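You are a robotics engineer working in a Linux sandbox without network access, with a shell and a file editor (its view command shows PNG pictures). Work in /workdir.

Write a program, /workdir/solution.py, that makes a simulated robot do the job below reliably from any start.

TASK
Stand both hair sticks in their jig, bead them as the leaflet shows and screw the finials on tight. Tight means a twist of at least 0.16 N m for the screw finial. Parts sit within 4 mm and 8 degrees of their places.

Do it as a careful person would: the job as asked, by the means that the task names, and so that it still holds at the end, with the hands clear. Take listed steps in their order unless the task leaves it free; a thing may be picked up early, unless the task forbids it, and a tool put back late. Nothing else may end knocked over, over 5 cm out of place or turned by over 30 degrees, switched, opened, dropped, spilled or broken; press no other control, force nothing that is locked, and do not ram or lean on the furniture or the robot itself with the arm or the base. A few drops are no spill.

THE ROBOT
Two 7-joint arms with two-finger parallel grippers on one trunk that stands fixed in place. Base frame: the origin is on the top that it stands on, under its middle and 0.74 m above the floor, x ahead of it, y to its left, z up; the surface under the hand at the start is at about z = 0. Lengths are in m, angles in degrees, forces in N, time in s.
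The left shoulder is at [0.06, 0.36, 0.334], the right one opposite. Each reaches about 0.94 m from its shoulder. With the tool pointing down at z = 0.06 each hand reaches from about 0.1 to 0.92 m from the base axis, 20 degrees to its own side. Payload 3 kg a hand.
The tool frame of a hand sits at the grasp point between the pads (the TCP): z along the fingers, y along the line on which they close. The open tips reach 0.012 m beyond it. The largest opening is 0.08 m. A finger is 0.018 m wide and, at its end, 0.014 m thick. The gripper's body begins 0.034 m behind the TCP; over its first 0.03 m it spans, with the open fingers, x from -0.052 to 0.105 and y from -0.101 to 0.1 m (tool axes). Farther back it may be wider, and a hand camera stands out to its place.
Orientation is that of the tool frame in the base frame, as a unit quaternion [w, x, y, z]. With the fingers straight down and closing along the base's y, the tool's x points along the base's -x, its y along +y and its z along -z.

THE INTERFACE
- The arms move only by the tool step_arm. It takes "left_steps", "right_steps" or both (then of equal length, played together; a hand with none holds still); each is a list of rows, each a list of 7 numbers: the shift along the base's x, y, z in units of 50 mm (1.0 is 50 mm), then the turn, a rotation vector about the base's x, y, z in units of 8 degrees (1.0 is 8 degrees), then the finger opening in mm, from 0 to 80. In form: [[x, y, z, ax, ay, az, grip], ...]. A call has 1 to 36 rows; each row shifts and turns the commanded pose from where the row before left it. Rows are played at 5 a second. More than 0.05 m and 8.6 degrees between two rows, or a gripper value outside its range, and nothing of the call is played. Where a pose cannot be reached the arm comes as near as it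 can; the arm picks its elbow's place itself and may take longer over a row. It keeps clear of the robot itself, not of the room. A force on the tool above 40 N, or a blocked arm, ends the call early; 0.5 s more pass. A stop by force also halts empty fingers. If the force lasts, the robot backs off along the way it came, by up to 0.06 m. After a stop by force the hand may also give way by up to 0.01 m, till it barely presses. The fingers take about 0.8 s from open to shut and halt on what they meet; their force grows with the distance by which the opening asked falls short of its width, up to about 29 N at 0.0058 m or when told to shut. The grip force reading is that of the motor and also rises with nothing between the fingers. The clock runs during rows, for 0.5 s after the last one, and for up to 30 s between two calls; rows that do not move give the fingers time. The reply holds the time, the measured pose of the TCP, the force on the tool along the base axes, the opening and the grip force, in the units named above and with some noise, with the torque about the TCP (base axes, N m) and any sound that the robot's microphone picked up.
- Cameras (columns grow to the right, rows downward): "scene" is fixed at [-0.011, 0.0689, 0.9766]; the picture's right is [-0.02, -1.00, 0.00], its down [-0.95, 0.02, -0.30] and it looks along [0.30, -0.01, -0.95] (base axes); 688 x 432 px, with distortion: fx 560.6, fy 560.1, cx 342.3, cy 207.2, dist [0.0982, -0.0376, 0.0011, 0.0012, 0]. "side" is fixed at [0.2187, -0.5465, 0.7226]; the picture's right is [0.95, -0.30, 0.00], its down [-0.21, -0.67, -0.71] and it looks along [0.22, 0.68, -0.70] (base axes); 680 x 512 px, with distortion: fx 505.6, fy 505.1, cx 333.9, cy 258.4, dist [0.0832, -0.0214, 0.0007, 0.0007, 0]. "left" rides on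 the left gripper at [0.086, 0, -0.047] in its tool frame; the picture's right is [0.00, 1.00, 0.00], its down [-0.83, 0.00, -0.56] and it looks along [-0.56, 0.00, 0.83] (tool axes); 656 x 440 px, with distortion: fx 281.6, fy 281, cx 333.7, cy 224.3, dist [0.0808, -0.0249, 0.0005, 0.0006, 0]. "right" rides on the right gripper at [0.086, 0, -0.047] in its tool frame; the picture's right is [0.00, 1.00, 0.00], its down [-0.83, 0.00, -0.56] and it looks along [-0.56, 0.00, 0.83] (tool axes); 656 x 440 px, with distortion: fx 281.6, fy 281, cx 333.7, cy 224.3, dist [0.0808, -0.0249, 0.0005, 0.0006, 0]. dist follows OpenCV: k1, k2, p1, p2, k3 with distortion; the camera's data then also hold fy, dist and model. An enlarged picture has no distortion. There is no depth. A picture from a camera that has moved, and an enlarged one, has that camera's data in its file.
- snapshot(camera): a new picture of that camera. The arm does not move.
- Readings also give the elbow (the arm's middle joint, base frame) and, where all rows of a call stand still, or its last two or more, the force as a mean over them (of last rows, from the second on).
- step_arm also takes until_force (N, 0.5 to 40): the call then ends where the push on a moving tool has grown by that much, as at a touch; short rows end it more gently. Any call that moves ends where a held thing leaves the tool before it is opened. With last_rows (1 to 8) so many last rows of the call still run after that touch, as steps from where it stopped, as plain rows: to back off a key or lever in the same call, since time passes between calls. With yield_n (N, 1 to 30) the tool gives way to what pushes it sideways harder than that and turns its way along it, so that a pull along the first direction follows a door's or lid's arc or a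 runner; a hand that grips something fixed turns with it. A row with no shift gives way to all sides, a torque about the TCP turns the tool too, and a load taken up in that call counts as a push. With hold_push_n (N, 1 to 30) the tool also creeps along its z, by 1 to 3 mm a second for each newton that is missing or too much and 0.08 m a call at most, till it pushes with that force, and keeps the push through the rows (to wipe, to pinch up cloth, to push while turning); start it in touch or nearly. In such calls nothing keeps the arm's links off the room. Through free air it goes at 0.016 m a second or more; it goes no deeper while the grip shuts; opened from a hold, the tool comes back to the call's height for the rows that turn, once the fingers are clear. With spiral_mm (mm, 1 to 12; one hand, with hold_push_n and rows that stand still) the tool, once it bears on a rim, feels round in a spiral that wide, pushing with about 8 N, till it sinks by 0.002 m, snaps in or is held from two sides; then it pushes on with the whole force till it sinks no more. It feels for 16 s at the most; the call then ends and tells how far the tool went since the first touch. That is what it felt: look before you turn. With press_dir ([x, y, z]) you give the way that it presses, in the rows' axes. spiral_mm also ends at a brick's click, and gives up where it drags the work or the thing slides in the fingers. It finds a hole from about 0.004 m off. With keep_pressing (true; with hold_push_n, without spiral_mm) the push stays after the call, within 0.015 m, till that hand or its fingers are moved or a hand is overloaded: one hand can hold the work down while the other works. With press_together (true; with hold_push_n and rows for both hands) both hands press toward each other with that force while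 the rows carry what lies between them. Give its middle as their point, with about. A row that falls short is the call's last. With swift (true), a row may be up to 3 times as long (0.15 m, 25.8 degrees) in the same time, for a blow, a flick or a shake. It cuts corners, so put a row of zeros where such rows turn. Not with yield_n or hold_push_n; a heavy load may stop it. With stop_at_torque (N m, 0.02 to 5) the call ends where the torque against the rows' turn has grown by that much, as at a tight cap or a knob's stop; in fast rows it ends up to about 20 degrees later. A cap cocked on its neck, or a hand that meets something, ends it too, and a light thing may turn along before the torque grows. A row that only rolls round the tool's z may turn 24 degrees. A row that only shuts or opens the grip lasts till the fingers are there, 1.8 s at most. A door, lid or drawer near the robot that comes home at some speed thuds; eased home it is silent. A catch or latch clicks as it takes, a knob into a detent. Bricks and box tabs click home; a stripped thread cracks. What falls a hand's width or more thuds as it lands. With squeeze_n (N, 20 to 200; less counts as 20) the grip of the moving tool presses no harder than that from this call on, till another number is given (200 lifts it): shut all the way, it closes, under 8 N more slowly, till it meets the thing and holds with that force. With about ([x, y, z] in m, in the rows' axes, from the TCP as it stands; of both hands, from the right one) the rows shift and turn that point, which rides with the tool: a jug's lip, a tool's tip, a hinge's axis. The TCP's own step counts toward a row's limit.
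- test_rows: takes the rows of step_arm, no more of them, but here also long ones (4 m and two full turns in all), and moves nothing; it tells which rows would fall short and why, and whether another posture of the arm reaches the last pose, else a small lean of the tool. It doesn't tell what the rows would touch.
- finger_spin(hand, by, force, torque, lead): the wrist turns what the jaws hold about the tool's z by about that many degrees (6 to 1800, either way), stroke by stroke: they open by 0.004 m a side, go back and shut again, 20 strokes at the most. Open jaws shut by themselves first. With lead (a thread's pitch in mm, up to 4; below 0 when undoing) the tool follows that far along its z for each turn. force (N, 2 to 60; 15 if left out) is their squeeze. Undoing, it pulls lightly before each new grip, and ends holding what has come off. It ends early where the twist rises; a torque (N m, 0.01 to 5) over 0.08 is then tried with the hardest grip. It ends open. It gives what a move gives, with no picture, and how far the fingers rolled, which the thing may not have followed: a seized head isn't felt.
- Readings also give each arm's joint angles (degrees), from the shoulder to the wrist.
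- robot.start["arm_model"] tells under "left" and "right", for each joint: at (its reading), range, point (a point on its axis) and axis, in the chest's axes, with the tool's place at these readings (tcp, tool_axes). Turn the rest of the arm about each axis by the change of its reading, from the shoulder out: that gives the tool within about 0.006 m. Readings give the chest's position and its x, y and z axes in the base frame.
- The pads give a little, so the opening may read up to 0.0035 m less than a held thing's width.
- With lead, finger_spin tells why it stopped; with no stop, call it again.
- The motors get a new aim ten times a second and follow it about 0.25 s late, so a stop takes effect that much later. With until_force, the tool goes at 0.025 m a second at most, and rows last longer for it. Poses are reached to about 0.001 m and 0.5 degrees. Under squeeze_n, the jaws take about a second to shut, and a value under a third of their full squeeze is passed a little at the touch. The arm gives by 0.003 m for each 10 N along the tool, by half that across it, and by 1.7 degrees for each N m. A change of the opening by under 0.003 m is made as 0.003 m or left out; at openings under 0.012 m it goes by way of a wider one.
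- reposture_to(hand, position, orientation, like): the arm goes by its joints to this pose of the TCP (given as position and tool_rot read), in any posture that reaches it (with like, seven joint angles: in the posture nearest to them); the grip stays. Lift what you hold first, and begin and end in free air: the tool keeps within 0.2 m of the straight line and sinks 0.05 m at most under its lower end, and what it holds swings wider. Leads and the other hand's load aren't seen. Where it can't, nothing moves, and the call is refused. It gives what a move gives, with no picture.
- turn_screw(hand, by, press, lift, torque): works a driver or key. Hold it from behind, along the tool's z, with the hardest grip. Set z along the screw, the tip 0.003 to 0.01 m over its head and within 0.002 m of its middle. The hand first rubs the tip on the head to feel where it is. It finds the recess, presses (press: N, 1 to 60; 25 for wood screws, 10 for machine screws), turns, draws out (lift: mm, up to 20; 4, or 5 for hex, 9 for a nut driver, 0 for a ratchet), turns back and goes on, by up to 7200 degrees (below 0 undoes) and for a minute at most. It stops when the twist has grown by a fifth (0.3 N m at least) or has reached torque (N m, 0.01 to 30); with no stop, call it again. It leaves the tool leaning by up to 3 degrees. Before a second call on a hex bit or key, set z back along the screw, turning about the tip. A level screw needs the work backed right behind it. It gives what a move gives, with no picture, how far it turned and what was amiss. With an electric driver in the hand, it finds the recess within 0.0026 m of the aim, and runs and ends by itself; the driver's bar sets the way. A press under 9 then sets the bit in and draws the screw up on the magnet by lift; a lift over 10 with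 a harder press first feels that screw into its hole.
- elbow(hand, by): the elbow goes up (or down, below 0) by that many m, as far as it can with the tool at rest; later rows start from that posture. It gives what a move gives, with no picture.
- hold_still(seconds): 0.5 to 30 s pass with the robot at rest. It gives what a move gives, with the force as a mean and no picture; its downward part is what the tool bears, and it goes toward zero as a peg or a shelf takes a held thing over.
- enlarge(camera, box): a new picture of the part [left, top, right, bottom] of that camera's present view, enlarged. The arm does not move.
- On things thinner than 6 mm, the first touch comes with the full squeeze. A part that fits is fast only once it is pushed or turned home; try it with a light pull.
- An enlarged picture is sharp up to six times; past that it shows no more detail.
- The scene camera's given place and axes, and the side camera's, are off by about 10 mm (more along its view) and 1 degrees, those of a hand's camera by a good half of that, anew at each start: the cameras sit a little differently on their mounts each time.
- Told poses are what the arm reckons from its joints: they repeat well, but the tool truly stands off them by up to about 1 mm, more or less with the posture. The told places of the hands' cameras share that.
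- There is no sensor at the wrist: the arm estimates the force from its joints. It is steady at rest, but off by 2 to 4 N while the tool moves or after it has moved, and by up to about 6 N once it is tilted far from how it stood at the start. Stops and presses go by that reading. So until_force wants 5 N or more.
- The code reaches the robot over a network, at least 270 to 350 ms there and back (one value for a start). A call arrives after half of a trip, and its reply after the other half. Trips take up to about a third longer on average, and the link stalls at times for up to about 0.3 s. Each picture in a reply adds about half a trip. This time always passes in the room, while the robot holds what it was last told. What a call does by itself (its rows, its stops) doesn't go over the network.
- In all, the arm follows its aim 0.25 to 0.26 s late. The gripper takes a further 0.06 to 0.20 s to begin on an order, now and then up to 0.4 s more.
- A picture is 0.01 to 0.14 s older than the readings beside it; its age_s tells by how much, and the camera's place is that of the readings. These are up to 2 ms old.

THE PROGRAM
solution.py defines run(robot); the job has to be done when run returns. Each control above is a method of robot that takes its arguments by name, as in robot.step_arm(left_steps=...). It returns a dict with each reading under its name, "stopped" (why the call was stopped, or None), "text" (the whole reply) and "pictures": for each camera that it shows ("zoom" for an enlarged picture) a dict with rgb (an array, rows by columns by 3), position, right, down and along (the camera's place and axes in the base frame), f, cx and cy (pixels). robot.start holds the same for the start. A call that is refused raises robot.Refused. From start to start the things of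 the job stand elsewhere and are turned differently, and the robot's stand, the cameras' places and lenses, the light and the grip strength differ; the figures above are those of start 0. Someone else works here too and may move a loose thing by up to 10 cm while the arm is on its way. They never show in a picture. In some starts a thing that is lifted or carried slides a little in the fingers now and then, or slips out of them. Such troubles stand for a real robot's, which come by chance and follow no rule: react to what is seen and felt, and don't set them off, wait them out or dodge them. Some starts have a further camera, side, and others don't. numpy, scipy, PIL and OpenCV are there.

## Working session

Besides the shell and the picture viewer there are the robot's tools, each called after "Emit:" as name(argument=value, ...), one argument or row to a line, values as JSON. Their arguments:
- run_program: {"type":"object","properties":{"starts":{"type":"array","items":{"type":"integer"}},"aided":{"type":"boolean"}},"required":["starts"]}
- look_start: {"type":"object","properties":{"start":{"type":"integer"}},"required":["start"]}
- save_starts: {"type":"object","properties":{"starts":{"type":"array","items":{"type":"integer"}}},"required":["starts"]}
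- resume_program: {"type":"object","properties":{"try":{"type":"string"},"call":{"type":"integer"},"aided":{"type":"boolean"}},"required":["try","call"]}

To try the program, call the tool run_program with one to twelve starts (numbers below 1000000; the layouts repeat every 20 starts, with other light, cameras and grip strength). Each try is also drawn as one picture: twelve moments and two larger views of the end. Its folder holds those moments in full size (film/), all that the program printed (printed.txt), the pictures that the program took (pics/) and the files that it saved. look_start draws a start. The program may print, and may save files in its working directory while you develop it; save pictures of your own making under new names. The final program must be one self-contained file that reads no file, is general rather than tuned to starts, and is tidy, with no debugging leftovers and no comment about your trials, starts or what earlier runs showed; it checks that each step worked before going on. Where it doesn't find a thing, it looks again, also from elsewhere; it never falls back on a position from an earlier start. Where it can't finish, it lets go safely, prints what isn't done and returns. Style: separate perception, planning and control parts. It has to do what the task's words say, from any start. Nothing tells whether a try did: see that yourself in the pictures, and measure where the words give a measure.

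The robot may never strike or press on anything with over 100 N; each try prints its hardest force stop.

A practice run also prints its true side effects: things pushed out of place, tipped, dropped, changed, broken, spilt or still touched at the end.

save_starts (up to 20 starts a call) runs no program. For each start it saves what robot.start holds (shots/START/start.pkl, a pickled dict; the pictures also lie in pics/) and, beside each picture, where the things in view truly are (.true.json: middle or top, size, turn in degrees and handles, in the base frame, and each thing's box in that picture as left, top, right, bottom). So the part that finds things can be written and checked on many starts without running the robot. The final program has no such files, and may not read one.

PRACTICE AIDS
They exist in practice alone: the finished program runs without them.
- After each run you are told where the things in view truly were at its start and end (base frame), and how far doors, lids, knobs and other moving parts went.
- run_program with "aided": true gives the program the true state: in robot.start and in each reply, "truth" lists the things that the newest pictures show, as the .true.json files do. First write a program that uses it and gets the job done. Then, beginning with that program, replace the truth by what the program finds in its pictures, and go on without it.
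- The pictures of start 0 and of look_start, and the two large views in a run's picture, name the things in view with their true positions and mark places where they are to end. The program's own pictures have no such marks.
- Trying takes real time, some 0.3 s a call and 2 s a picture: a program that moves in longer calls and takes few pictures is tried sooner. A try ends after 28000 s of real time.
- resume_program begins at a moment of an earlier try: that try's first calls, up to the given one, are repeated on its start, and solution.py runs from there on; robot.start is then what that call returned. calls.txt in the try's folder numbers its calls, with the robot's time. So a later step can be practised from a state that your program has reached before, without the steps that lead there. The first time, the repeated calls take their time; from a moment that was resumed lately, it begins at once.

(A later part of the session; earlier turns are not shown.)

Emit:
run_program(
  starts=[83,87,88,89,91,95,92,80,106,101,104,110],
  aided=true,
)

```text
start 83: the program ran to its end; ended at 1021 s after 539 calls; force stops 0; side effects: none; picture: runs/028_start83/film.png
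truly, at the start (base frame, m): hair stick middle [0.326, 0.241, 0.025], turned 2.0 degrees; spacer bead middle [0.296, -0.175, 0.024], turned -104.0 degrees; round bead middle [0.191, -0.201, 0.028], turned -104.0 degrees; barrel bead middle [0.261, -0.115, 0.028], turned -104.0 degrees; round bead middle [0.343, -0.187, 0.028], turned -104.0 degrees; spacer bead middle [0.237, -0.212, 0.024], turned -104.0 degrees; hair stick middle [0.376, 0.243, 0.025], turned 2.0 degrees; round bead middle [0.215, -0.104, 0.028], turned -104.0 degrees; barrel bead middle [0.284, -0.224, 0.028], turned -104.0 degrees; barrel bead middle [0.249, -0.164, 0.028], turned -104.0 degrees; round bead middle [0.355, -0.138, 0.028], turned -104.0 degrees; screw finial middle [0.203, -0.152, 0.03], turned 76.0 degrees; screw finial middle [0.331, -0.235, 0.03], turned 76.0 degrees; leaflet middle [0.55, 0.121, 0.133], turned -85.0 degrees; stick rest middle [0.351, 0.259, 0.011], turned -88.0 degrees
truly, at the end (base frame, m): hair stick middle [0.235, -0.01, 0.102], turned -94.0 degrees; spacer bead middle [0.234, 0.07, 0.129], turned -107.0 degrees; round bead middle [0.234, 0.07, 0.14], turned -82.0 degrees; barrel bead middle [0.235, -0.01, 0.164], turned -119.0 degrees; round bead middle [0.234, 0.07, 0.171], turned -109.0 degrees; spacer bead middle [0.234, 0.071, 0.183], turned -69.0 degrees; hair stick middle [0.235, 0.07, 0.102], turned -89.0 degrees; round bead middle [0.235, -0.01, 0.132], turned 32.0 degrees; barrel bead middle [0.235, -0.009, 0.148], turned -149.0 degrees; barrel bead middle [0.234, 0.07, 0.156], turned -108.0 degrees; round bead middle [0.235, -0.009, 0.179], turned -119.0 degrees; screw finial middle [0.235, -0.009, 0.197], turned 135.0 degrees; screw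 finial middle [0.235, 0.07, 0.197], turned -45.0 degrees
[323 507s] lifted right True
[386 667s] The right finial took a twist of 0.24 N m.
[405 696s] lifted left False
[536 1011s] The left finial took a twist of 0.19 N m.
[539 1021s] Both hair sticks are done.
real 1808s cpu 73s

start 87: the program ran to its end; ended at 1013 s after 525 calls; force stops 0; side effects: none; picture: runs/028_start87/film.png
truly, at the start (base frame, m): hair stick middle [0.264, 0.199, 0.025], turned 31.0 degrees; spacer bead middle [0.36, -0.209, 0.024], turned -58.0 degrees; round bead middle [0.305, -0.302, 0.028], turned -58.0 degrees; barrel bead middle [0.293, -0.192, 0.028], turned -58.0 degrees; round bead middle [0.401, -0.184, 0.028], turned -58.0 degrees; spacer bead middle [0.346, -0.277, 0.024], turned -58.0 degrees; hair stick middle [0.306, 0.225, 0.025], turned 31.0 degrees; round bead middle [0.252, -0.217, 0.028], turned -58.0 degrees; barrel bead middle [0.387, -0.252, 0.028], turned -58.0 degrees; barrel bead middle [0.319, -0.234, 0.028], turned -58.0 degrees; round bead middle [0.375, -0.141, 0.028], turned -58.0 degrees; screw finial middle [0.279, -0.26, 0.03], turned 122.0 degrees; screw finial middle [0.427, -0.226, 0.03], turned 122.0 degrees; leaflet middle [0.627, 0.039, 0.133], turned -89.0 degrees; snap pearl middle [0.397, -0.5, 0.027], turned 90.0 degrees; bead board middle [0.34, -0.222, 0.013], turned -58.0 degrees
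truly, at the end (base frame, m): hair stick middle [0.285, 0.02, 0.102], turned -94.0 degrees; spacer bead middle [0.286, 0.02, 0.129], turned -72.0 degrees; round bead middle [0.286, 0.02, 0.14], turned -73.0 degrees; barrel bead middle [0.285, -0.061, 0.164], turned -32.0 degrees; round bead middle [0.286, 0.02, 0.171], turned -74.0 degrees; spacer bead middle [0.286, 0.02, 0.183], turned -74.0 degrees; hair stick middle [0.285, -0.06, 0.102], turned -90.0 degrees; round bead middle [0.285, -0.061, 0.132], turned -31.0 degrees; barrel bead middle [0.285, -0.061, 0.148], turned -55.0 degrees; barrel bead middle [0.286, 0.02, 0.156], turned -44.0 degrees; round bead middle [0.285, -0.061, 0.179], turned -63.0 degrees; screw finial middle [0.285, -0.06, 0.197], turned 113.0 degrees; screw finial middle [0.285, 0.02, 0.197], turned 44.0 degrees
[326 532s] lifted right True
[426 785s] The right finial took a twist of 0.20 N m.
[445 815s] lifted left False
[522 1005s] The left finial took a twist of 0.27 N m.
[525 1013s] Both hair sticks are done.
real 1663s cpu 62s

start 88: the program ran to its end; ended at 919 s after 487 calls; force stops 0; side effects: none; picture: runs/028_start88/film.png
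truly, at the start (base frame, m): hair stick middle [0.201, 0.141, 0.025], turned 21.0 degrees; spacer bead middle [0.341, -0.282, 0.024], turned -108.0 degrees; round bead middle [0.234, -0.299, 0.028], turned -108.0 degrees; barrel bead middle [0.311, -0.219, 0.028], turned -108.0 degrees; round bead middle [0.386, -0.297, 0.028], turned -108.0 degrees; spacer bead middle [0.279, -0.314, 0.024], turned -108.0 degrees; hair stick middle [0.248, 0.159, 0.025], turned 21.0 degrees; round bead middle [0.266, -0.204, 0.028], turned -108.0 degrees; barrel bead middle [0.325, -0.329, 0.028], turned -108.0 degrees; barrel bead middle [0.295, -0.266, 0.028], turned -108.0 degrees; round bead middle [0.402, -0.249, 0.028], turned -108.0 degrees; screw finial middle [0.25, -0.251, 0.03], turned 72.0 degrees; screw finial middle [0.37, -0.344, 0.03], turned 72.0 degrees; leaflet middle [0.559, 0.078, 0.133], turned -83.0 degrees; snap pearl middle [0.397, -0.5, 0.027], turned 90.0 degrees; snap pearl middle [0.397, -0.55, 0.027], turned 90.0 degrees
truly, at the end (base frame, m): hair stick middle [0.285, 0.02, 0.102], turned -93.0 degrees; spacer bead middle [0.285, 0.02, 0.183], turned -103.0 degrees; round bead middle [0.285, 0.02, 0.14], turned -54.0 degrees; barrel bead middle [0.285, 0.02, 0.156], turned -86.0 degrees; round bead middle [0.286, -0.06, 0.132], turned -110.0 degrees; spacer bead middle [0.285, 0.02, 0.129], turned -82.0 degrees; hair stick middle [0.285, -0.06, 0.102], turned -90.0 degrees; round bead middle [0.285, 0.02, 0.171], turned -115.0 degrees; barrel bead middle [0.285, -0.06, 0.148], turned -113.0 degrees; barrel bead middle [0.286, -0.06, 0.164], turned -80.0 degrees; round bead middle [0.286, -0.06, 0.179], turned -112.0 degrees; screw finial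 middle [0.285, 0.02, 0.197], turned -9.0 degrees; screw finial middle [0.286, -0.06, 0.197], turned 116.0 degrees
[320 509s] lifted right True
[387 686s] The right finial took a twist of 0.23 N m.
[406 716s] lifted left False
[484 911s] The left finial took a twist of 0.21 N m.
[487 919s] Both hair sticks are done.
real 1521s cpu 52s

start 89: the program ran to its end; ended at 977 s after 496 calls; force stops 0; side effects: none; picture: runs/028_start89/film.png
truly, at the start (base frame, m): hair stick middle [0.281, 0.2, 0.025], turned 21.0 degrees; spacer bead middle [0.297, -0.207, 0.024], turned -82.0 degrees; round bead middle [0.209, -0.27, 0.028], turned -82.0 degrees; barrel bead middle [0.242, -0.164, 0.028], turned -82.0 degrees; round bead middle [0.344, -0.2, 0.028], turned -82.0 degrees; spacer bead middle [0.257, -0.263, 0.024], turned -82.0 degrees; hair stick middle [0.327, 0.219, 0.025], turned 21.0 degrees; round bead middle [0.194, -0.171, 0.028], turned -82.0 degrees; barrel bead middle [0.304, -0.256, 0.028], turned -82.0 degrees; barrel bead middle [0.249, -0.214, 0.028], turned -82.0 degrees; round bead middle [0.337, -0.15, 0.028], turned -82.0 degrees; screw finial middle [0.202, -0.221, 0.03], turned 98.0 degrees; screw finial middle [0.352, -0.249, 0.03], turned 98.0 degrees; leaflet middle [0.54, 0.041, 0.133], turned -96.0 degrees; bead board middle [0.273, -0.21, 0.013], turned -82.0 degrees; snap pearl middle [0.347, -0.45, 0.027], turned 90.0 degrees
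truly, at the end (base frame, m): hair stick middle [0.235, 0.07, 0.102], turned -94.0 degrees; spacer bead middle [0.236, 0.07, 0.129], turned -88.0 degrees; round bead middle [0.235, 0.069, 0.14], turned -59.0 degrees; barrel bead middle [0.235, -0.009, 0.164], turned -84.0 degrees; round bead middle [0.235, 0.07, 0.171], turned -59.0 degrees; spacer bead middle [0.235, 0.07, 0.183], turned -59.0 degrees; hair stick middle [0.235, -0.01, 0.102], turned -92.0 degrees; round bead middle [0.235, -0.009, 0.132], turned -49.0 degrees; barrel bead middle [0.235, -0.01, 0.148], turned -84.0 degrees; barrel bead middle [0.235, 0.07, 0.156], turned -58.0 degrees; round bead middle [0.235, -0.009, 0.179], turned -54.0 degrees; screw finial middle [0.235, -0.009, 0.197], turned 137.0 degrees; screw finial middle [0.235, 0.07, 0.197], turned 15.0 degrees
[321 533s] lifted right True
[388 712s] The right finial took a twist of 0.22 N m.
[407 743s] lifted left True
[492 967s] The left finial took a twist of 0.24 N m.
[495 977s] Both hair sticks are done.
real 1547s cpu 56s

start 91: the program ran to its end; ended at 988 s after 506 calls; force stops 0; side effects: none; picture: runs/028_start91/film.png
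truly, at the start (base frame, m): hair stick middle [0.241, 0.24, 0.025], turned -2.0 degrees; spacer bead middle [0.359, -0.238, 0.024], turned -67.0 degrees; round bead middle [0.29, -0.321, 0.028], turned -67.0 degrees; barrel bead middle [0.296, -0.21, 0.028], turned -67.0 degrees; round bead middle [0.404, -0.219, 0.028], turned -67.0 degrees; spacer bead middle [0.334, -0.302, 0.024], turned -67.0 degrees; hair stick middle [0.291, 0.238, 0.025], turned -2.0 degrees; round bead middle [0.251, -0.228, 0.028], turned -67.0 degrees; barrel bead middle [0.379, -0.284, 0.028], turned -67.0 degrees; barrel bead middle [0.315, -0.256, 0.028], turned -67.0 degrees; round bead middle [0.384, -0.173, 0.028], turned -67.0 degrees; screw finial middle [0.271, -0.275, 0.03], turned 113.0 degrees; screw finial middle [0.423, -0.265, 0.03], turned 113.0 degrees; leaflet middle [0.59, -0.073, 0.133], turned -85.0 degrees; bead board middle [0.337, -0.247, 0.013], turned -67.0 degrees; snap pearl middle [0.397, -0.5, 0.027], turned 90.0 degrees
truly, at the end (base frame, m): hair stick middle [0.285, 0.02, 0.102], turned -92.0 degrees; spacer bead middle [0.285, 0.02, 0.129], turned -71.0 degrees; round bead middle [0.285, 0.02, 0.14], turned -42.0 degrees; barrel bead middle [0.284, -0.06, 0.164], turned -79.0 degrees; round bead middle [0.285, 0.02, 0.171], turned -74.0 degrees; spacer bead middle [0.285, 0.021, 0.183], turned -74.0 degrees; hair stick middle [0.285, -0.06, 0.102], turned -94.0 degrees; round bead middle [0.285, -0.06, 0.132], turned -48.0 degrees; barrel bead middle [0.285, -0.06, 0.148], turned -49.0 degrees; barrel bead middle [0.285, 0.02, 0.156], turned -42.0 degrees; round bead middle [0.284, -0.06, 0.179], turned -82.0 degrees; screw finial middle [0.285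, -0.059, 0.197], turned 137.0 degrees; screw finial middle [0.285, 0.02, 0.197], turned 42.0 degrees
[323 536s] lifted right True
[406 753s] The right finial took a twist of 0.23 N m.
[425 783s] lifted left False
[503 980s] The left finial took a twist of 0.19 N m.
[506 988s] Both hair sticks are done.
real 1609s cpu 63s

start 95: the program ran to its end; ended at 1028 s after 617 calls; force stops 0; side effects: none; picture: runs/028_start95/film.png
truly, at the start (base frame, m): hair stick middle [0.337, 0.079, 0.025], turned 23.0 degrees; spacer bead middle [0.363, -0.226, 0.024], turned -103.0 degrees; round bead middle [0.258, -0.253, 0.028], turned -103.0 degrees; barrel bead middle [0.328, -0.167, 0.028], turned -103.0 degrees; round bead middle [0.41, -0.238, 0.028], turned -103.0 degrees; spacer bead middle [0.305, -0.264, 0.024], turned -103.0 degrees; hair stick middle [0.383, 0.099, 0.025], turned 23.0 degrees; round bead middle [0.282, -0.156, 0.028], turned -103.0 degrees; barrel bead middle [0.352, -0.275, 0.028], turned -103.0 degrees; barrel bead middle [0.317, -0.215, 0.028], turned -103.0 degrees; round bead middle [0.422, -0.189, 0.028], turned -103.0 degrees; screw finial middle [0.27, -0.204, 0.03], turned 77.0 degrees; screw finial middle [0.399, -0.286, 0.03], turned 77.0 degrees; leaflet middle [0.573, 0.007, 0.133], turned -92.0 degrees; snap pearl middle [0.347, -0.5, 0.027], turned 90.0 degrees; bead board middle [0.34, -0.221, 0.013], turned -103.0 degrees
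truly, at the end (base frame, m): hair stick middle [0.437, -0.274, 0.007], turned 44.0 degrees; spacer bead middle [0.236, 0.02, 0.129], turned -104.0 degrees; round bead middle [0.236, 0.02, 0.14], turned -78.0 degrees; barrel bead middle [0.481, -0.319, 0.008], turned 44.0 degrees; round bead middle [0.236, 0.02, 0.171], turned -132.0 degrees; spacer bead middle [0.236, 0.021, 0.183], turned -103.0 degrees; hair stick middle [0.235, 0.02, 0.102], turned -93.0 degrees; round bead middle [0.458, -0.296, 0.008], turned 41.0 degrees; barrel bead middle [0.47, -0.307, 0.007], turned 44.0 degrees; barrel bead middle [0.236, 0.021, 0.156], turned -108.0 degrees; round bead middle [0.492, -0.33, 0.008], turned 42.0 degrees; screw finial middle [0.506, -0.345, 0.009], turned -131.0 degrees; screw finial middle [0.54, 0.38, 0.01], turned 106.0 degrees
[327 521s] lifted right False
[332 526s] Trouble at 'start a finial on the right stick': cannot make out the gold finial and the rod's tip
[376 606s] Trouble at 'start a finial on the right stick': cannot make out the gold finial and the rod's tip
[425 692s] Trouble at 'start a finial on the right stick': cannot make out the gold finial and the rod's tip
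[471 770s] Trouble at 'start a finial on the right stick': cannot make out the gold finial and the rod's tip
[474 779s] Trouble at clearing the hands: the left hand is empty
[475 780s] Trouble at clearing the hands: the left arm was stopped on its way: stopped (left hand): the held thing left the tool; the commanded pose is now the measured one
[514 846s] Trouble at 'start a finial on the right stick': cannot make out the gold finial and the rod's tip
[561 927s] Trouble at 'start a finial on the right stick': cannot make out the gold finial and the rod's tip
[607 1007s] Trouble at 'start a finial on the right stick': cannot make out the gold finial and the rod's tip
[617 1027s] Not done: start a finial on the right stick; screw the right finial tight; start a finial on the left stick; screw the left finial tight
real 1591s cpu 125s

start 92: the program ran to its end; ended at 1646 s after 806 calls; force stops 0; side effects: none; picture: runs/028_start92/film.png
truly, at the start (base frame, m): hair stick middle [0.133, 0.677, 0.025], turned 21.0 degrees; spacer bead middle [0.303, 0.275, 0.024], turned -101.0 degrees; round bead middle [0.2, 0.244, 0.028], turned -101.0 degrees; barrel bead middle [0.265, 0.333, 0.028], turned -101.0 degrees; round bead middle [0.351, 0.266, 0.028], turned -101.0 degrees; spacer bead middle [0.247, 0.235, 0.024], turned -101.0 degrees; hair stick middle [0.18, 0.695, 0.025], turned 21.0 degrees; round bead middle [0.218, 0.342, 0.028], turned -101.0 degrees; barrel bead middle [0.294, 0.226, 0.028], turned -101.0 degrees; barrel bead middle [0.256, 0.284, 0.028], turned -101.0 degrees; round bead middle [0.36, 0.315, 0.028], turned -101.0 degrees; screw finial middle [0.209, 0.293, 0.03], turned 79.0 degrees; screw finial middle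 [0.341, 0.217, 0.03], turned 79.0 degrees; leaflet middle [0.614, 0.497, 0.133], turned -94.0 degrees; bead board middle [0.28, 0.28, 0.013], turned -101.0 degrees; stick rest middle [0.15, 0.702, 0.011], turned -69.0 degrees
truly, at the end (base frame, m): hair stick middle [0.284, 0.52, 0.102], turned -93.0 degrees; spacer bead middle [0.283, 0.52, 0.183], turned -45.0 degrees; round bead middle [0.283, 0.52, 0.14], turned -55.0 degrees; barrel bead middle [0.283, 0.52, 0.156], turned 2.0 degrees; round bead middle [0.284, 0.44, 0.132], turned 49.0 degrees; spacer bead middle [0.283, 0.52, 0.129], turned -41.0 degrees; hair stick middle [0.285, 0.44, 0.102], turned -89.0 degrees; round bead middle [0.283, 0.52, 0.171], turned -27.0 degrees; barrel bead middle [0.284, 0.44, 0.148], turned -131.0 degrees; barrel bead middle [0.284, 0.44, 0.164], turned 139.0 degrees; round bead middle [0.285, 0.439, 0.179], turned -131.0 degrees; screw finial middle [0.283, 0.519, 0.197], turned 80.0 degrees; screw finial middle [0.285, 0.439, 0.197], turned 93.0 degrees
[368 699s] Trouble at 'thread a red round bead on the left stick': the red round bead is no longer where it was
[480 918s] lifted right True
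[631 1227s] The right finial took a twist of 0.20 N m.
[679 1373s] lifted left False
[804 1639s] The left finial took a twist of 0.23 N m.
[806 1646s] Both hair sticks are done.
real 2732s cpu 313s

start 80: the program ran to its end; ended at 1044 s after 550 calls; force stops 0; side effects: none; picture: runs/028_start80/film.png
truly, at the start (base frame, m): hair stick middle [0.238, 0.312, 0.025], turned 15.0 degrees; spacer bead middle [0.303, -0.137, 0.024], turned -66.0 degrees; round bead middle [0.236, -0.222, 0.028], turned -66.0 degrees; barrel bead middle [0.239, -0.111, 0.028], turned -66.0 degrees; round bead middle [0.347, -0.117, 0.028], turned -66.0 degrees; spacer bead middle [0.279, -0.202, 0.024], turned -66.0 degrees; hair stick middle [0.287, 0.324, 0.025], turned 15.0 degrees; round bead middle [0.195, -0.131, 0.028], turned -66.0 degrees; barrel bead middle [0.323, -0.183, 0.028], turned -66.0 degrees; barrel bead middle [0.259, -0.157, 0.028], turned -66.0 degrees; round bead middle [0.326, -0.072, 0.028], turned -66.0 degrees; screw finial middle [0.215, -0.176, 0.03], turned 114.0 degrees; screw finial middle [0.367, -0.163, 0.03], turned 114.0 degrees; leaflet middle [0.59, 0.056, 0.133], turned -81.0 degrees; stick rest middle [0.258, 0.334, 0.011], turned -75.0 degrees; snap pearl middle [0.397, -0.4, 0.027], turned 90.0 degrees
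truly, at the end (base frame, m): hair stick middle [0.285, 0.12, 0.102], turned -94.0 degrees; spacer bead middle [0.284, 0.121, 0.183], turned -15.0 degrees; round bead middle [0.284, 0.121, 0.14], turned -44.0 degrees; barrel bead middle [0.284, 0.121, 0.156], turned -42.0 degrees; round bead middle [0.285, 0.039, 0.132], turned -63.0 degrees; spacer bead middle [0.285, 0.121, 0.129], turned -44.0 degrees; hair stick middle [0.285, 0.04, 0.102], turned -91.0 degrees; round bead middle [0.284, 0.121, 0.171], turned -43.0 degrees; barrel bead middle [0.285, 0.039, 0.148], turned -40.0 degrees; barrel bead middle [0.285, 0.039, 0.164], turned -39.0 degrees; round bead middle [0.285, 0.039, 0.179], turned -69.0 degrees; screw finial middle [0.285, 0.12, 0.197], turned 76.0 degrees; screw finial middle [0.285, 0.039, 0.197], turned 170.0 degrees
[326 514s] lifted right True
[437 786s] The right finial took a twist of 0.18 N m.
[455 815s] lifted left False
[547 1034s] The left finial took a twist of 0.21 N m.
[550 1044s] Both hair sticks are done.
real 1669s cpu 62s

start 106: the program ran to its end; ended at 1487 s after 750 calls; force stops 0; side effects: none; picture: runs/028_start106/film.png
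truly, at the start (base frame, m): hair stick middle [0.186, 0.739, 0.025], turned 15.0 degrees; spacer bead middle [0.314, 0.246, 0.024], turned -75.0 degrees; round bead middle [0.234, 0.173, 0.028], turned -75.0 degrees; barrel bead middle [0.255, 0.282, 0.028], turned -75.0 degrees; round bead middle [0.36, 0.259, 0.028], turned -75.0 degrees; spacer bead middle [0.28, 0.186, 0.024], turned -75.0 degrees; hair stick middle [0.235, 0.751, 0.025], turned 15.0 degrees; round bead middle [0.208, 0.27, 0.028], turned -75.0 degrees; barrel bead middle [0.327, 0.198, 0.028], turned -75.0 degrees; barrel bead middle [0.268, 0.234, 0.028], turned -75.0 degrees; round bead middle [0.347, 0.307, 0.028], turned -75.0 degrees; screw finial middle [0.221, 0.221, 0.03], turned 105.0 degrees; screw finial middle [0.373, 0.21, 0.03], turned 105.0 degrees; snap pearl middle [0.397, 0.0, 0.027], turned 90.0 degrees; leaflet middle [0.572, 0.434, 0.133], turned -103.0 degrees; snap pearl middle [0.397, -0.05, 0.027], turned 90.0 degrees
truly, at the end (base frame, m): hair stick middle [0.285, 0.52, 0.102], turned -90.0 degrees; spacer bead middle [0.285, 0.52, 0.183], turned -48.0 degrees; round bead middle [0.284, 0.52, 0.14], turned -22.0 degrees; barrel bead middle [0.285, 0.52, 0.156], turned -48.0 degrees; round bead middle [0.285, 0.44, 0.132], turned -141.0 degrees; spacer bead middle [0.285, 0.52, 0.129], turned -23.0 degrees; hair stick middle [0.285, 0.44, 0.102], turned -94.0 degrees; round bead middle [0.285, 0.52, 0.171], turned 163.0 degrees; barrel bead middle [0.285, 0.441, 0.148], turned -110.0 degrees; barrel bead middle [0.285, 0.44, 0.164], turned 127.0 degrees; round bead middle [0.285, 0.44, 0.179], turned 127.0 degrees; screw finial middle [0.285, 0.52, 0.197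], turned 139.0 degrees; screw finial middle [0.285, 0.44, 0.197], turned 104.0 degrees
[386 744s] lifted right False
[395 756s] lifted right False
[404 767s] lifted right False
[413 778s] lifted right False
[422 789s] lifted right False
[431 801s] lifted right True
[592 1141s] The right finial took a twist of 0.22 N m.
[613 1191s] lifted left False
[748 1480s] The left finial took a twist of 0.21 N m.
[750 1486s] Both hair sticks are done.
real 2538s cpu 187s

start 101: the program ran to its end; ended at 1056 s after 544 calls; force stops 0; side effects: none; picture: runs/028_start101/film.png
truly, at the start (base frame, m): hair stick middle [0.244, 0.275, 0.025], turned 1.0 degrees; spacer bead middle [0.164, -0.193, 0.024], turned -113.0 degrees; round bead middle [0.056, -0.201, 0.028], turned -113.0 degrees; barrel bead middle [0.14, -0.128, 0.028], turned -113.0 degrees; round bead middle [0.208, -0.212, 0.028], turned -113.0 degrees; spacer bead middle [0.101, -0.22, 0.024], turned -113.0 degrees; hair stick middle [0.294, 0.276, 0.025], turned 1.0 degrees; round bead middle [0.096, -0.109, 0.028], turned -113.0 degrees; barrel bead middle [0.145, -0.239, 0.028], turned -113.0 degrees; barrel bead middle [0.12, -0.174, 0.028], turned -113.0 degrees; round bead middle [0.228, -0.166, 0.028], turned -113.0 degrees; screw finial middle [0.076, -0.155, 0.03], turned 67.0 degrees; screw finial middle [0.189, -0.258, 0.03], turned 67.0 degrees; leaflet middle [0.537, 0.141, 0.133], turned -85.0 degrees; stick rest middle [0.268, 0.293, 0.011], turned -89.0 degrees; snap pearl middle [0.347, -0.45, 0.027], turned 90.0 degrees
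truly, at the end (base frame, m): hair stick middle [0.235, -0.01, 0.102], turned -91.0 degrees; spacer bead middle [0.235, 0.07, 0.183], turned -96.0 degrees; round bead middle [0.235, 0.071, 0.14], turned 88.0 degrees; barrel bead middle [0.235, 0.071, 0.156], turned -93.0 degrees; round bead middle [0.236, -0.01, 0.132], turned -103.0 degrees; spacer bead middle [0.235, 0.07, 0.129], turned 90.0 degrees; hair stick middle [0.235, 0.07, 0.102], turned -91.0 degrees; round bead middle [0.235, 0.071, 0.171], turned -68.0 degrees; barrel bead middle [0.236, -0.01, 0.148], turned 173.0 degrees; barrel bead middle [0.236, -0.01, 0.164], turned -98.0 degrees; round bead middle [0.235, -0.01, 0.179], turned -129.0 degrees; screw finial middle [0.235, 0.071, 0.197], turned 90.0 degrees; screw finial middle [0.235, -0.01, 0.197], turned 106.0 degrees
[327 542s] lifted right True
[427 789s] The right finial took a twist of 0.19 N m.
[446 824s] lifted left False
[541 1047s] The left finial took a twist of 0.20 N m.
[544 1056s] Both hair sticks are done.
real 1802s cpu 76s

start 104: the program ran to its end; ended at 1257 s after 640 calls; force stops 1, the hardest at 40 N; side effects: none; picture: runs/028_start104/film.png
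truly, at the start (base frame, m): hair stick middle [0.229, 0.286, 0.025], turned -19.0 degrees; spacer bead middle [0.228, -0.148, 0.024], turned -51.0 degrees; round bead middle [0.185, -0.247, 0.028], turned -51.0 degrees; barrel bead middle [0.159, -0.139, 0.028], turned -51.0 degrees; round bead middle [0.265, -0.117, 0.028], turned -51.0 degrees; spacer bead middle [0.222, -0.217, 0.024], turned -51.0 degrees; hair stick middle [0.276, 0.269, 0.025], turned -19.0 degrees; round bead middle [0.122, -0.169, 0.028], turned -51.0 degrees; barrel bead middle [0.259, -0.187, 0.028], turned -51.0 degrees; barrel bead middle [0.191, -0.178, 0.028], turned -51.0 degrees; round bead middle [0.234, -0.079, 0.028], turned -51.0 degrees; screw finial middle [0.153, -0.208, 0.03], turned 129.0 degrees; screw finial middle [0.297, -0.156, 0.03], turned 129.0 degrees; leaflet middle [0.558, -0.069, 0.133], turned -78.0 degrees; stick rest middle [0.258, 0.293, 0.011], turned -109.0 degrees; snap pearl middle [0.397, -0.45, 0.027], turned 90.0 degrees
truly, at the end (base frame, m): hair stick middle [0.285, 0.07, 0.102], turned -93.0 degrees; spacer bead middle [0.286, 0.07, 0.129], turned -33.0 degrees; round bead middle [0.286, 0.07, 0.14], turned -126.0 degrees; barrel bead middle [0.286, -0.01, 0.164], turned -28.0 degrees; round bead middle [0.286, 0.07, 0.171], turned -29.0 degrees; spacer bead middle [0.286, 0.07, 0.183], turned -30.0 degrees; hair stick middle [0.285, -0.01, 0.102], turned -91.0 degrees; round bead middle [0.286, -0.01, 0.132], turned -27.0 degrees; barrel bead middle [0.286, -0.01, 0.148], turned -28.0 degrees; barrel bead middle [0.286, 0.07, 0.156], turned -119.0 degrees; round bead middle [0.286, -0.01, 0.179], turned -58.0 degrees; screw finial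 middle [0.285, 0.07, 0.197], turned -159.0 degrees; screw finial middle [0.286, -0.01, 0.197], turned -158.0 degrees
[226 383s] Trouble at 'thread a white barrel bead on the left stick': the left hand is empty
[261 442s] Trouble at 'thread a white barrel bead on the left stick': the left fingers shut on something else
[295 502s] Trouble at 'thread a white barrel bead on the left stick': the white barrel bead is no longer where it was
[423 718s] lifted right True
[530 990s] The right finial took a twist of 0.21 N m.
[549 1029s] lifted left False
[637 1247s] The left finial took a twist of 0.20 N m.
[640 1257s] Both hair sticks are done.
real 2016s cpu 92s

start 110: the program ran to its end; ended at 929 s after 490 calls; force stops 0; side effects: none; picture: runs/028_start110/film.png
truly, at the start (base frame, m): hair stick middle [0.249, 0.265, 0.025], turned 17.0 degrees; spacer bead middle [0.263, -0.168, 0.024], turned -105.0 degrees; round bead middle [0.158, -0.191, 0.028], turned -105.0 degrees; barrel bead middle [0.23, -0.107, 0.028], turned -105.0 degrees; round bead middle [0.31, -0.18, 0.028], turned -105.0 degrees; spacer bead middle [0.204, -0.204, 0.024], turned -105.0 degrees; hair stick middle [0.297, 0.279, 0.025], turned 17.0 degrees; round bead middle [0.184, -0.095, 0.028], turned -105.0 degrees; barrel bead middle [0.25, -0.216, 0.028], turned -105.0 degrees; barrel bead middle [0.217, -0.155, 0.028], turned -105.0 degrees; round bead middle [0.323, -0.132, 0.028], turned -105.0 degrees; screw finial middle [0.171, -0.143, 0.03], turned 75.0 degrees; screw finial middle [0.297, -0.229, 0.03], turned 75.0 degrees; leaflet middle [0.553, 0.142, 0.133], turned -102.0 degrees; stick rest middle [0.268, 0.288, 0.011], turned -73.0 degrees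; snap pearl middle [0.397, -0.4, 0.027], turned 90.0 degrees
truly, at the end (base frame, m): hair stick middle [0.285, 0.12, 0.102], turned -94.0 degrees; spacer bead middle [0.285, 0.119, 0.129], turned -113.0 degrees; round bead middle [0.285, 0.119, 0.14], turned -89.0 degrees; barrel bead middle [0.285, 0.04, 0.164], turned -107.0 degrees; round bead middle [0.285, 0.119, 0.171], turned -123.0 degrees; spacer bead middle [0.285, 0.119, 0.183], turned -102.0 degrees; hair stick middle [0.285, 0.04, 0.102], turned -91.0 degrees; round bead middle [0.286, 0.039, 0.132], turned -107.0 degrees; barrel bead middle [0.285, 0.04, 0.148], turned -84.0 degrees; barrel bead middle [0.285, 0.119, 0.156], turned -59.0 degrees; round bead middle [0.286, 0.04, 0.179], turned -77.0 degrees; screw finial middle [0.285, 0.04, 0.197], turned 80.0 degrees; screw finial middle [0.285, 0.12, 0.197], turned 24.0 degrees
[321 521s] lifted right True
[396 713s] The right finial took a twist of 0.21 N m.
[415 744s] lifted left False
[487 920s] The left finial took a twist of 0.23 N m.
[490 929s] Both hair sticks are done.
real 1534s cpu 55s
```

```bash
cd /workdir && ls && wc -l src/*.py && cat exp/e9.py && cat src/l_scout.py
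```

```text
build.py
dev.py
ed.py
exp
meas.py
mont.py
pics
runs
rv.py
shots
solution.py
src
start0
tmp
tv.py
    14 src/a_head.py
   108 src/b_geometry.py
    77 src/c_kit.py
   115 src/d_view.py
   147 src/e_search.py
   113 src/f_fit.py
   129 src/g_shapes.py
    65 src/ga_eye.py
   208 src/gb_find.py
   145 src/h_arm.py
   156 src/i_planner.py
   115 src/ib_bench.py
   303 src/j_ways.py
   233 src/k_control.py
   205 src/l_scout.py
   409 src/m_job.py
  2542 total
# experiment: the first push of the right finial is judged a miss; the first aim of the left one is off by 3 mm
_sor=Job.set_on_rod; _aim=Job.aim_part; _E={'miss':0}
def _sor2(self,hand,part,name,way,depth):
    if part is FINIAL and name=='right': depth=0.02
    return _sor(self,hand,part,name,way,depth)
def _aim2(self,hand,part,name,way):
    tool=_aim(self,hand,part,name,way)
    if part is FINIAL and name=='left' and not _E['miss']: _E['miss']=1; return tool.shifted(3*MM*EX)
    return tool
Job.set_on_rod=_sor2; Job.aim_part=_aim2
_lf=Scout.lifted
def _lf2(self,hand,name,height):
    r=_lf(self,hand,name,height); print('lifted',name,r); return r
Scout.lifted=_lf2


# ======================================================================================
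# Control: looking round
# ======================================================================================

class Scout:
    """Moves the hands to look at things, and enters what they see in the bench."""

    def __init__(self, robot, hands, ways):
        self.robot, self.hands, self.ways, self.bench = robot, hands, ways, ways.bench
        self.fixed = [name for name in robot.start["pictures"] if name not in SIDES]

    def park(self, side):
        """Parks an arm; the other one goes first where it is in the way."""
        try:
            self.hands[side].park()
        except NoWay:
            self.hands[OTHER[side]].park()
            self.hands[side].park()

    def start(self, way, opening=None):
        """Parks the other arm and brings a way's own to its first pose."""
        if way is None:
            raise Trouble("neither arm can reach there")
        self.park(OTHER[way.side])
        hand = self.hands[way.side]
        if opening:
            hand.open_to(opening)
        try:
            hand.go(way)
        except NoWay:
            hand.shun_way()
            hand.park()
            hand.go(self.ways.best(way.side, [way.poses]))
        return hand

    def fixed_views(self):
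        return [View(self.robot.snapshot(camera=name)["pictures"][name]) for name in self.fixed]

    def overviews(self):
        """Lists of views of the whole table, each from other places than the last."""
        for side in SIDES:
            self.park(side)
        yield [hand.eye.look() for hand in self.hands.values()]
        yield self.fixed_views()
        for y in (0.0, 0.35, -0.25, 0.7):
            way = self.ways.to_look(np.array([0.33, y, 0.0]), 0.5, (90, 75))
            if way:
                yield [self.start(way).eye.look()] + self.fixed_views()

    def survey(self, names):
        """Finds the larger things, first in the hands' views. The board and the rest lie round the jig."""
        scores = dict.fromkeys(names, 0.0)
        for views in self.overviews():
            for name in [name for name in names if scores[name] < SURE]:
                jig = self.bench.places.get("jig") if name in ("board", "rest") else None
                if name in ("board", "rest") and jig is None:
                    continue
                for score, flat in (hit for view in views for hit in search(view, name, jig and jig.p, 0.42)):
                    if score > max(scores[name], SURE * (name == "jig")):
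                        scores[name] = score
                        self.bench.place(name, level_jig(flat) if name == "jig" else flat)
            if min(scores.values()) >= SURE:
                return
        missing = [name for name in names if name != "rest" and name not in self.bench.places]
        if missing:
            raise Trouble("cannot find the " + " or the ".join(missing))

    def measure_jig(self):
        for elevations in ((70, 56), (90, 45), (62, 80)):
            way = self.ways.to_look(self.bench.places["jig"].p, 0.22, elevations, apart=0.1)
            hand = self.start(way)
            for _, flat in search(hand.eye.look(), "jig", self.bench.places["jig"].p)[:1]:
                self.bench.place("jig", level_jig(flat))
            jig = self.bench.places["jig"]
            fit = find_jig(hand.look_twice(way, (jig(JIG_SHAPE.points), 20 * MM))[0], jig)
            if fit.support > 0.75:
                return self.bench.place("jig", fit.pose)
        raise Trouble("cannot make out the jig")

    def tour(self, firsts, distance, elevations):
        """Looks at the table round the given points, then all round the jig. Yields area, way and view."""
        jig = self.bench.places["jig"].p * (1, 1, 0)
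        firsts = [point * (1, 1, 0) for point in firsts]
        tiles = [jig + (x, y, 0) for y in (0.0, 0.22, -0.22, 0.42, -0.42) for x in (0.08, -0.12, 0.26)]
        for area in firsts + sorted(tiles, key=lambda tile: np.linalg.norm(tile - firsts[0])):
            way = self.ways.to_look(area, distance, elevations)
            if way:
                yield area, way, self.start(way).eye.look()

    def find_sticks(self, *firsts):
        """Finds at least one lying stick."""
        for area, _, view in self.tour(firsts, 0.3, (90, 70)):
            for _, rest in search(view, "rest", area, 0.2)[:1]:
                self.bench.place("rest", rest)
            sticks = filter(None, map(self.measure_stick, stick_candidates(view, area)[:3]))
            sticks = list(itertools.islice(sticks, len(SLOTS) - len(self.bench.tips)))
            for stick in sticks:
                self.bench.lay_stick(stick)
            if sticks:
                return
        raise Trouble("cannot find a stick")

    def measure_stick(self, flat):
        """A lying stick's pose from two close views, best from right over it and along it, or None."""
        look = partial(self.ways.to_look, flat.p, 0.25, (90, 75, 60))
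        way = look(apart=0.05, headings=(flat.yaw, flat.yaw + 180)) or look()
        if way:
            views, = self.start(way).look_twice(way, (stick_ends(laid_stick(flat)), 18 * MM))
            fit = find_lying_stick(views, flat)
            if fit.support > 0.66:
                return grounded(fit.pose, STICK_SHAPE, 0.0, (views[0].pose.p + views[1].pose.p) / 2)
        return None

    def read_board(self):
        """Finds the bead board and what stands on its pegs."""
        for elevations in ((62, 54), (75,), (48, 68)):
            board = self.bench.places["board"]
            way = self.ways.to_look(board.p, 0.27, elevations)
            found = way and search(self.start(way).eye.look(), "board", board.p, 0.2)
            if not found:
                self.survey(["board"])
                continue
            self.bench.place("board", found[0][1])
            if found[0][1].gap(board)[0] < 0.04:
                pegs = found[0][1](PEGS)
                views, = self.hands[way.side].look_twice(way, (pegs, 22 * MM))
                found = [identify(views, Pose(peg)) for peg in pegs]
                self.bench.parts = [(part, fit.pose) for part, fit in filter(None, found)]
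                return
        raise Trouble("cannot make out the bead board")

    def find_stray(self, part):
        """Finds a part that lies anywhere on the table."""
        for area, way, view in self.tour([*self.bench.drops[:2], self.bench.places["board"].p], 0.32, (68, 55)):
            spots = stray_candidates(view, part, self.bench.resting_spots(area))
            for spot in [spot for spot in spots if self.bench.in_sight(spot, view.pose.p)][:5]:
                fit = find_stray_part([self.hands[way.side].eye.zoom(spot, 16 * MM)], part, spot)
                if fit.support > 0.7:
                    pose = self.measure_stray(part, fit.pose, view.pose.p)
                    if pose:
                        return self.bench.parts.insert(0, (part, pose))
                    break

    def measure_stray(self, part, rough, eye):
        """A stray part's pose from two close views, or None."""
        shape, height = PART_SHAPES[part.kind], self.bench.ground(rough(part.middle)[None])[0]
        middle = grounded(rough, shape, height, eye)(part.middle)
        for elevations in ((62, 72), (48, 85)):
            way = self.ways.to_look(middle, 0.21, elevations, apart=0.1)
            if way:
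                views, = self.start(way).look_twice(way, (middle, 18 * MM))
                fit = find_stray_part(views, part, middle)
                if fit.support > 0.72:
                    return grounded(fit.pose, shape, height, (views[0].pose.p + views[1].pose.p) / 2)
        return None

    def find_part(self, part):
        """The pose of a loose part."""
        for look in (None, self.read_board, partial(self.find_stray, part)):
            if look:
                look()
            for known, pose in self.bench.parts:
                if known == part:
                    return pose
        raise Trouble(f"cannot find a {part}")

    def study(self, points):
        """Two close views from the side of some points over the jig."""
        way = self.ways.to_look(points.mean(0), 0.22, (35, 50), apart=0.09)
        return self.start(way).look_twice(way, (points, 16 * MM))[0]

    def stands(self, name, look=None):
        """Whether a stick stands on the bottom of a slot; `look` gives views of some points."""
        self.bench.reserve(name)
        stood = self.bench.slot(name).shifted(-UP * SLOT_DEPTH)
        fit = find_standing_stick((look or self.study)(stood(np.outer((SLOT_DEPTH, STICK_LENGTH), UP))), stood)
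        if fit.support < 0.45 or abs(fit.pose.p[2] - stood.p[2]) > 7 * MM:
            self.bench.vacate(name)
            return False
        self.bench.set_tip(name, fit.pose(UP * STICK_LENGTH))
        return True

    def bears(self, name, part, look=None):
        """Whether a part sits next above a stick's beads; `look` gives views of some points."""
        seat = self.bench.seat(name)
        if find_seated_part((look or self.study)(seat(part.middle)[None]), part, seat).support < 0.55:
            return False
        if part is FINIAL:
            self.bench.reserve(name, 0.018)
        else:
            self.bench.beads[name].append(part)
        return True

    def lifted(self, hand, name, height):
        """Whether a stick's beads have come up by a height, with the hand that is over them."""
        beads = self.bench.beads[name][::-1]
        feet = [self.bench.seat(name).shifted(UP * (height - under)) for under in np.cumsum([bead.height for bead in beads])]
        view = hand.eye.zoom([foot.p for foot in feet], 20 * MM)
        return sum(find_part([view], bead, foot, (3, 3, 2)).support > 0.4 for bead, foot in zip(beads, feet)) > 1


def level_jig(flat):
    return Pose.flat(*flat.p[:2], flat.yaw % 180, JIG_HEIGHT)
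```

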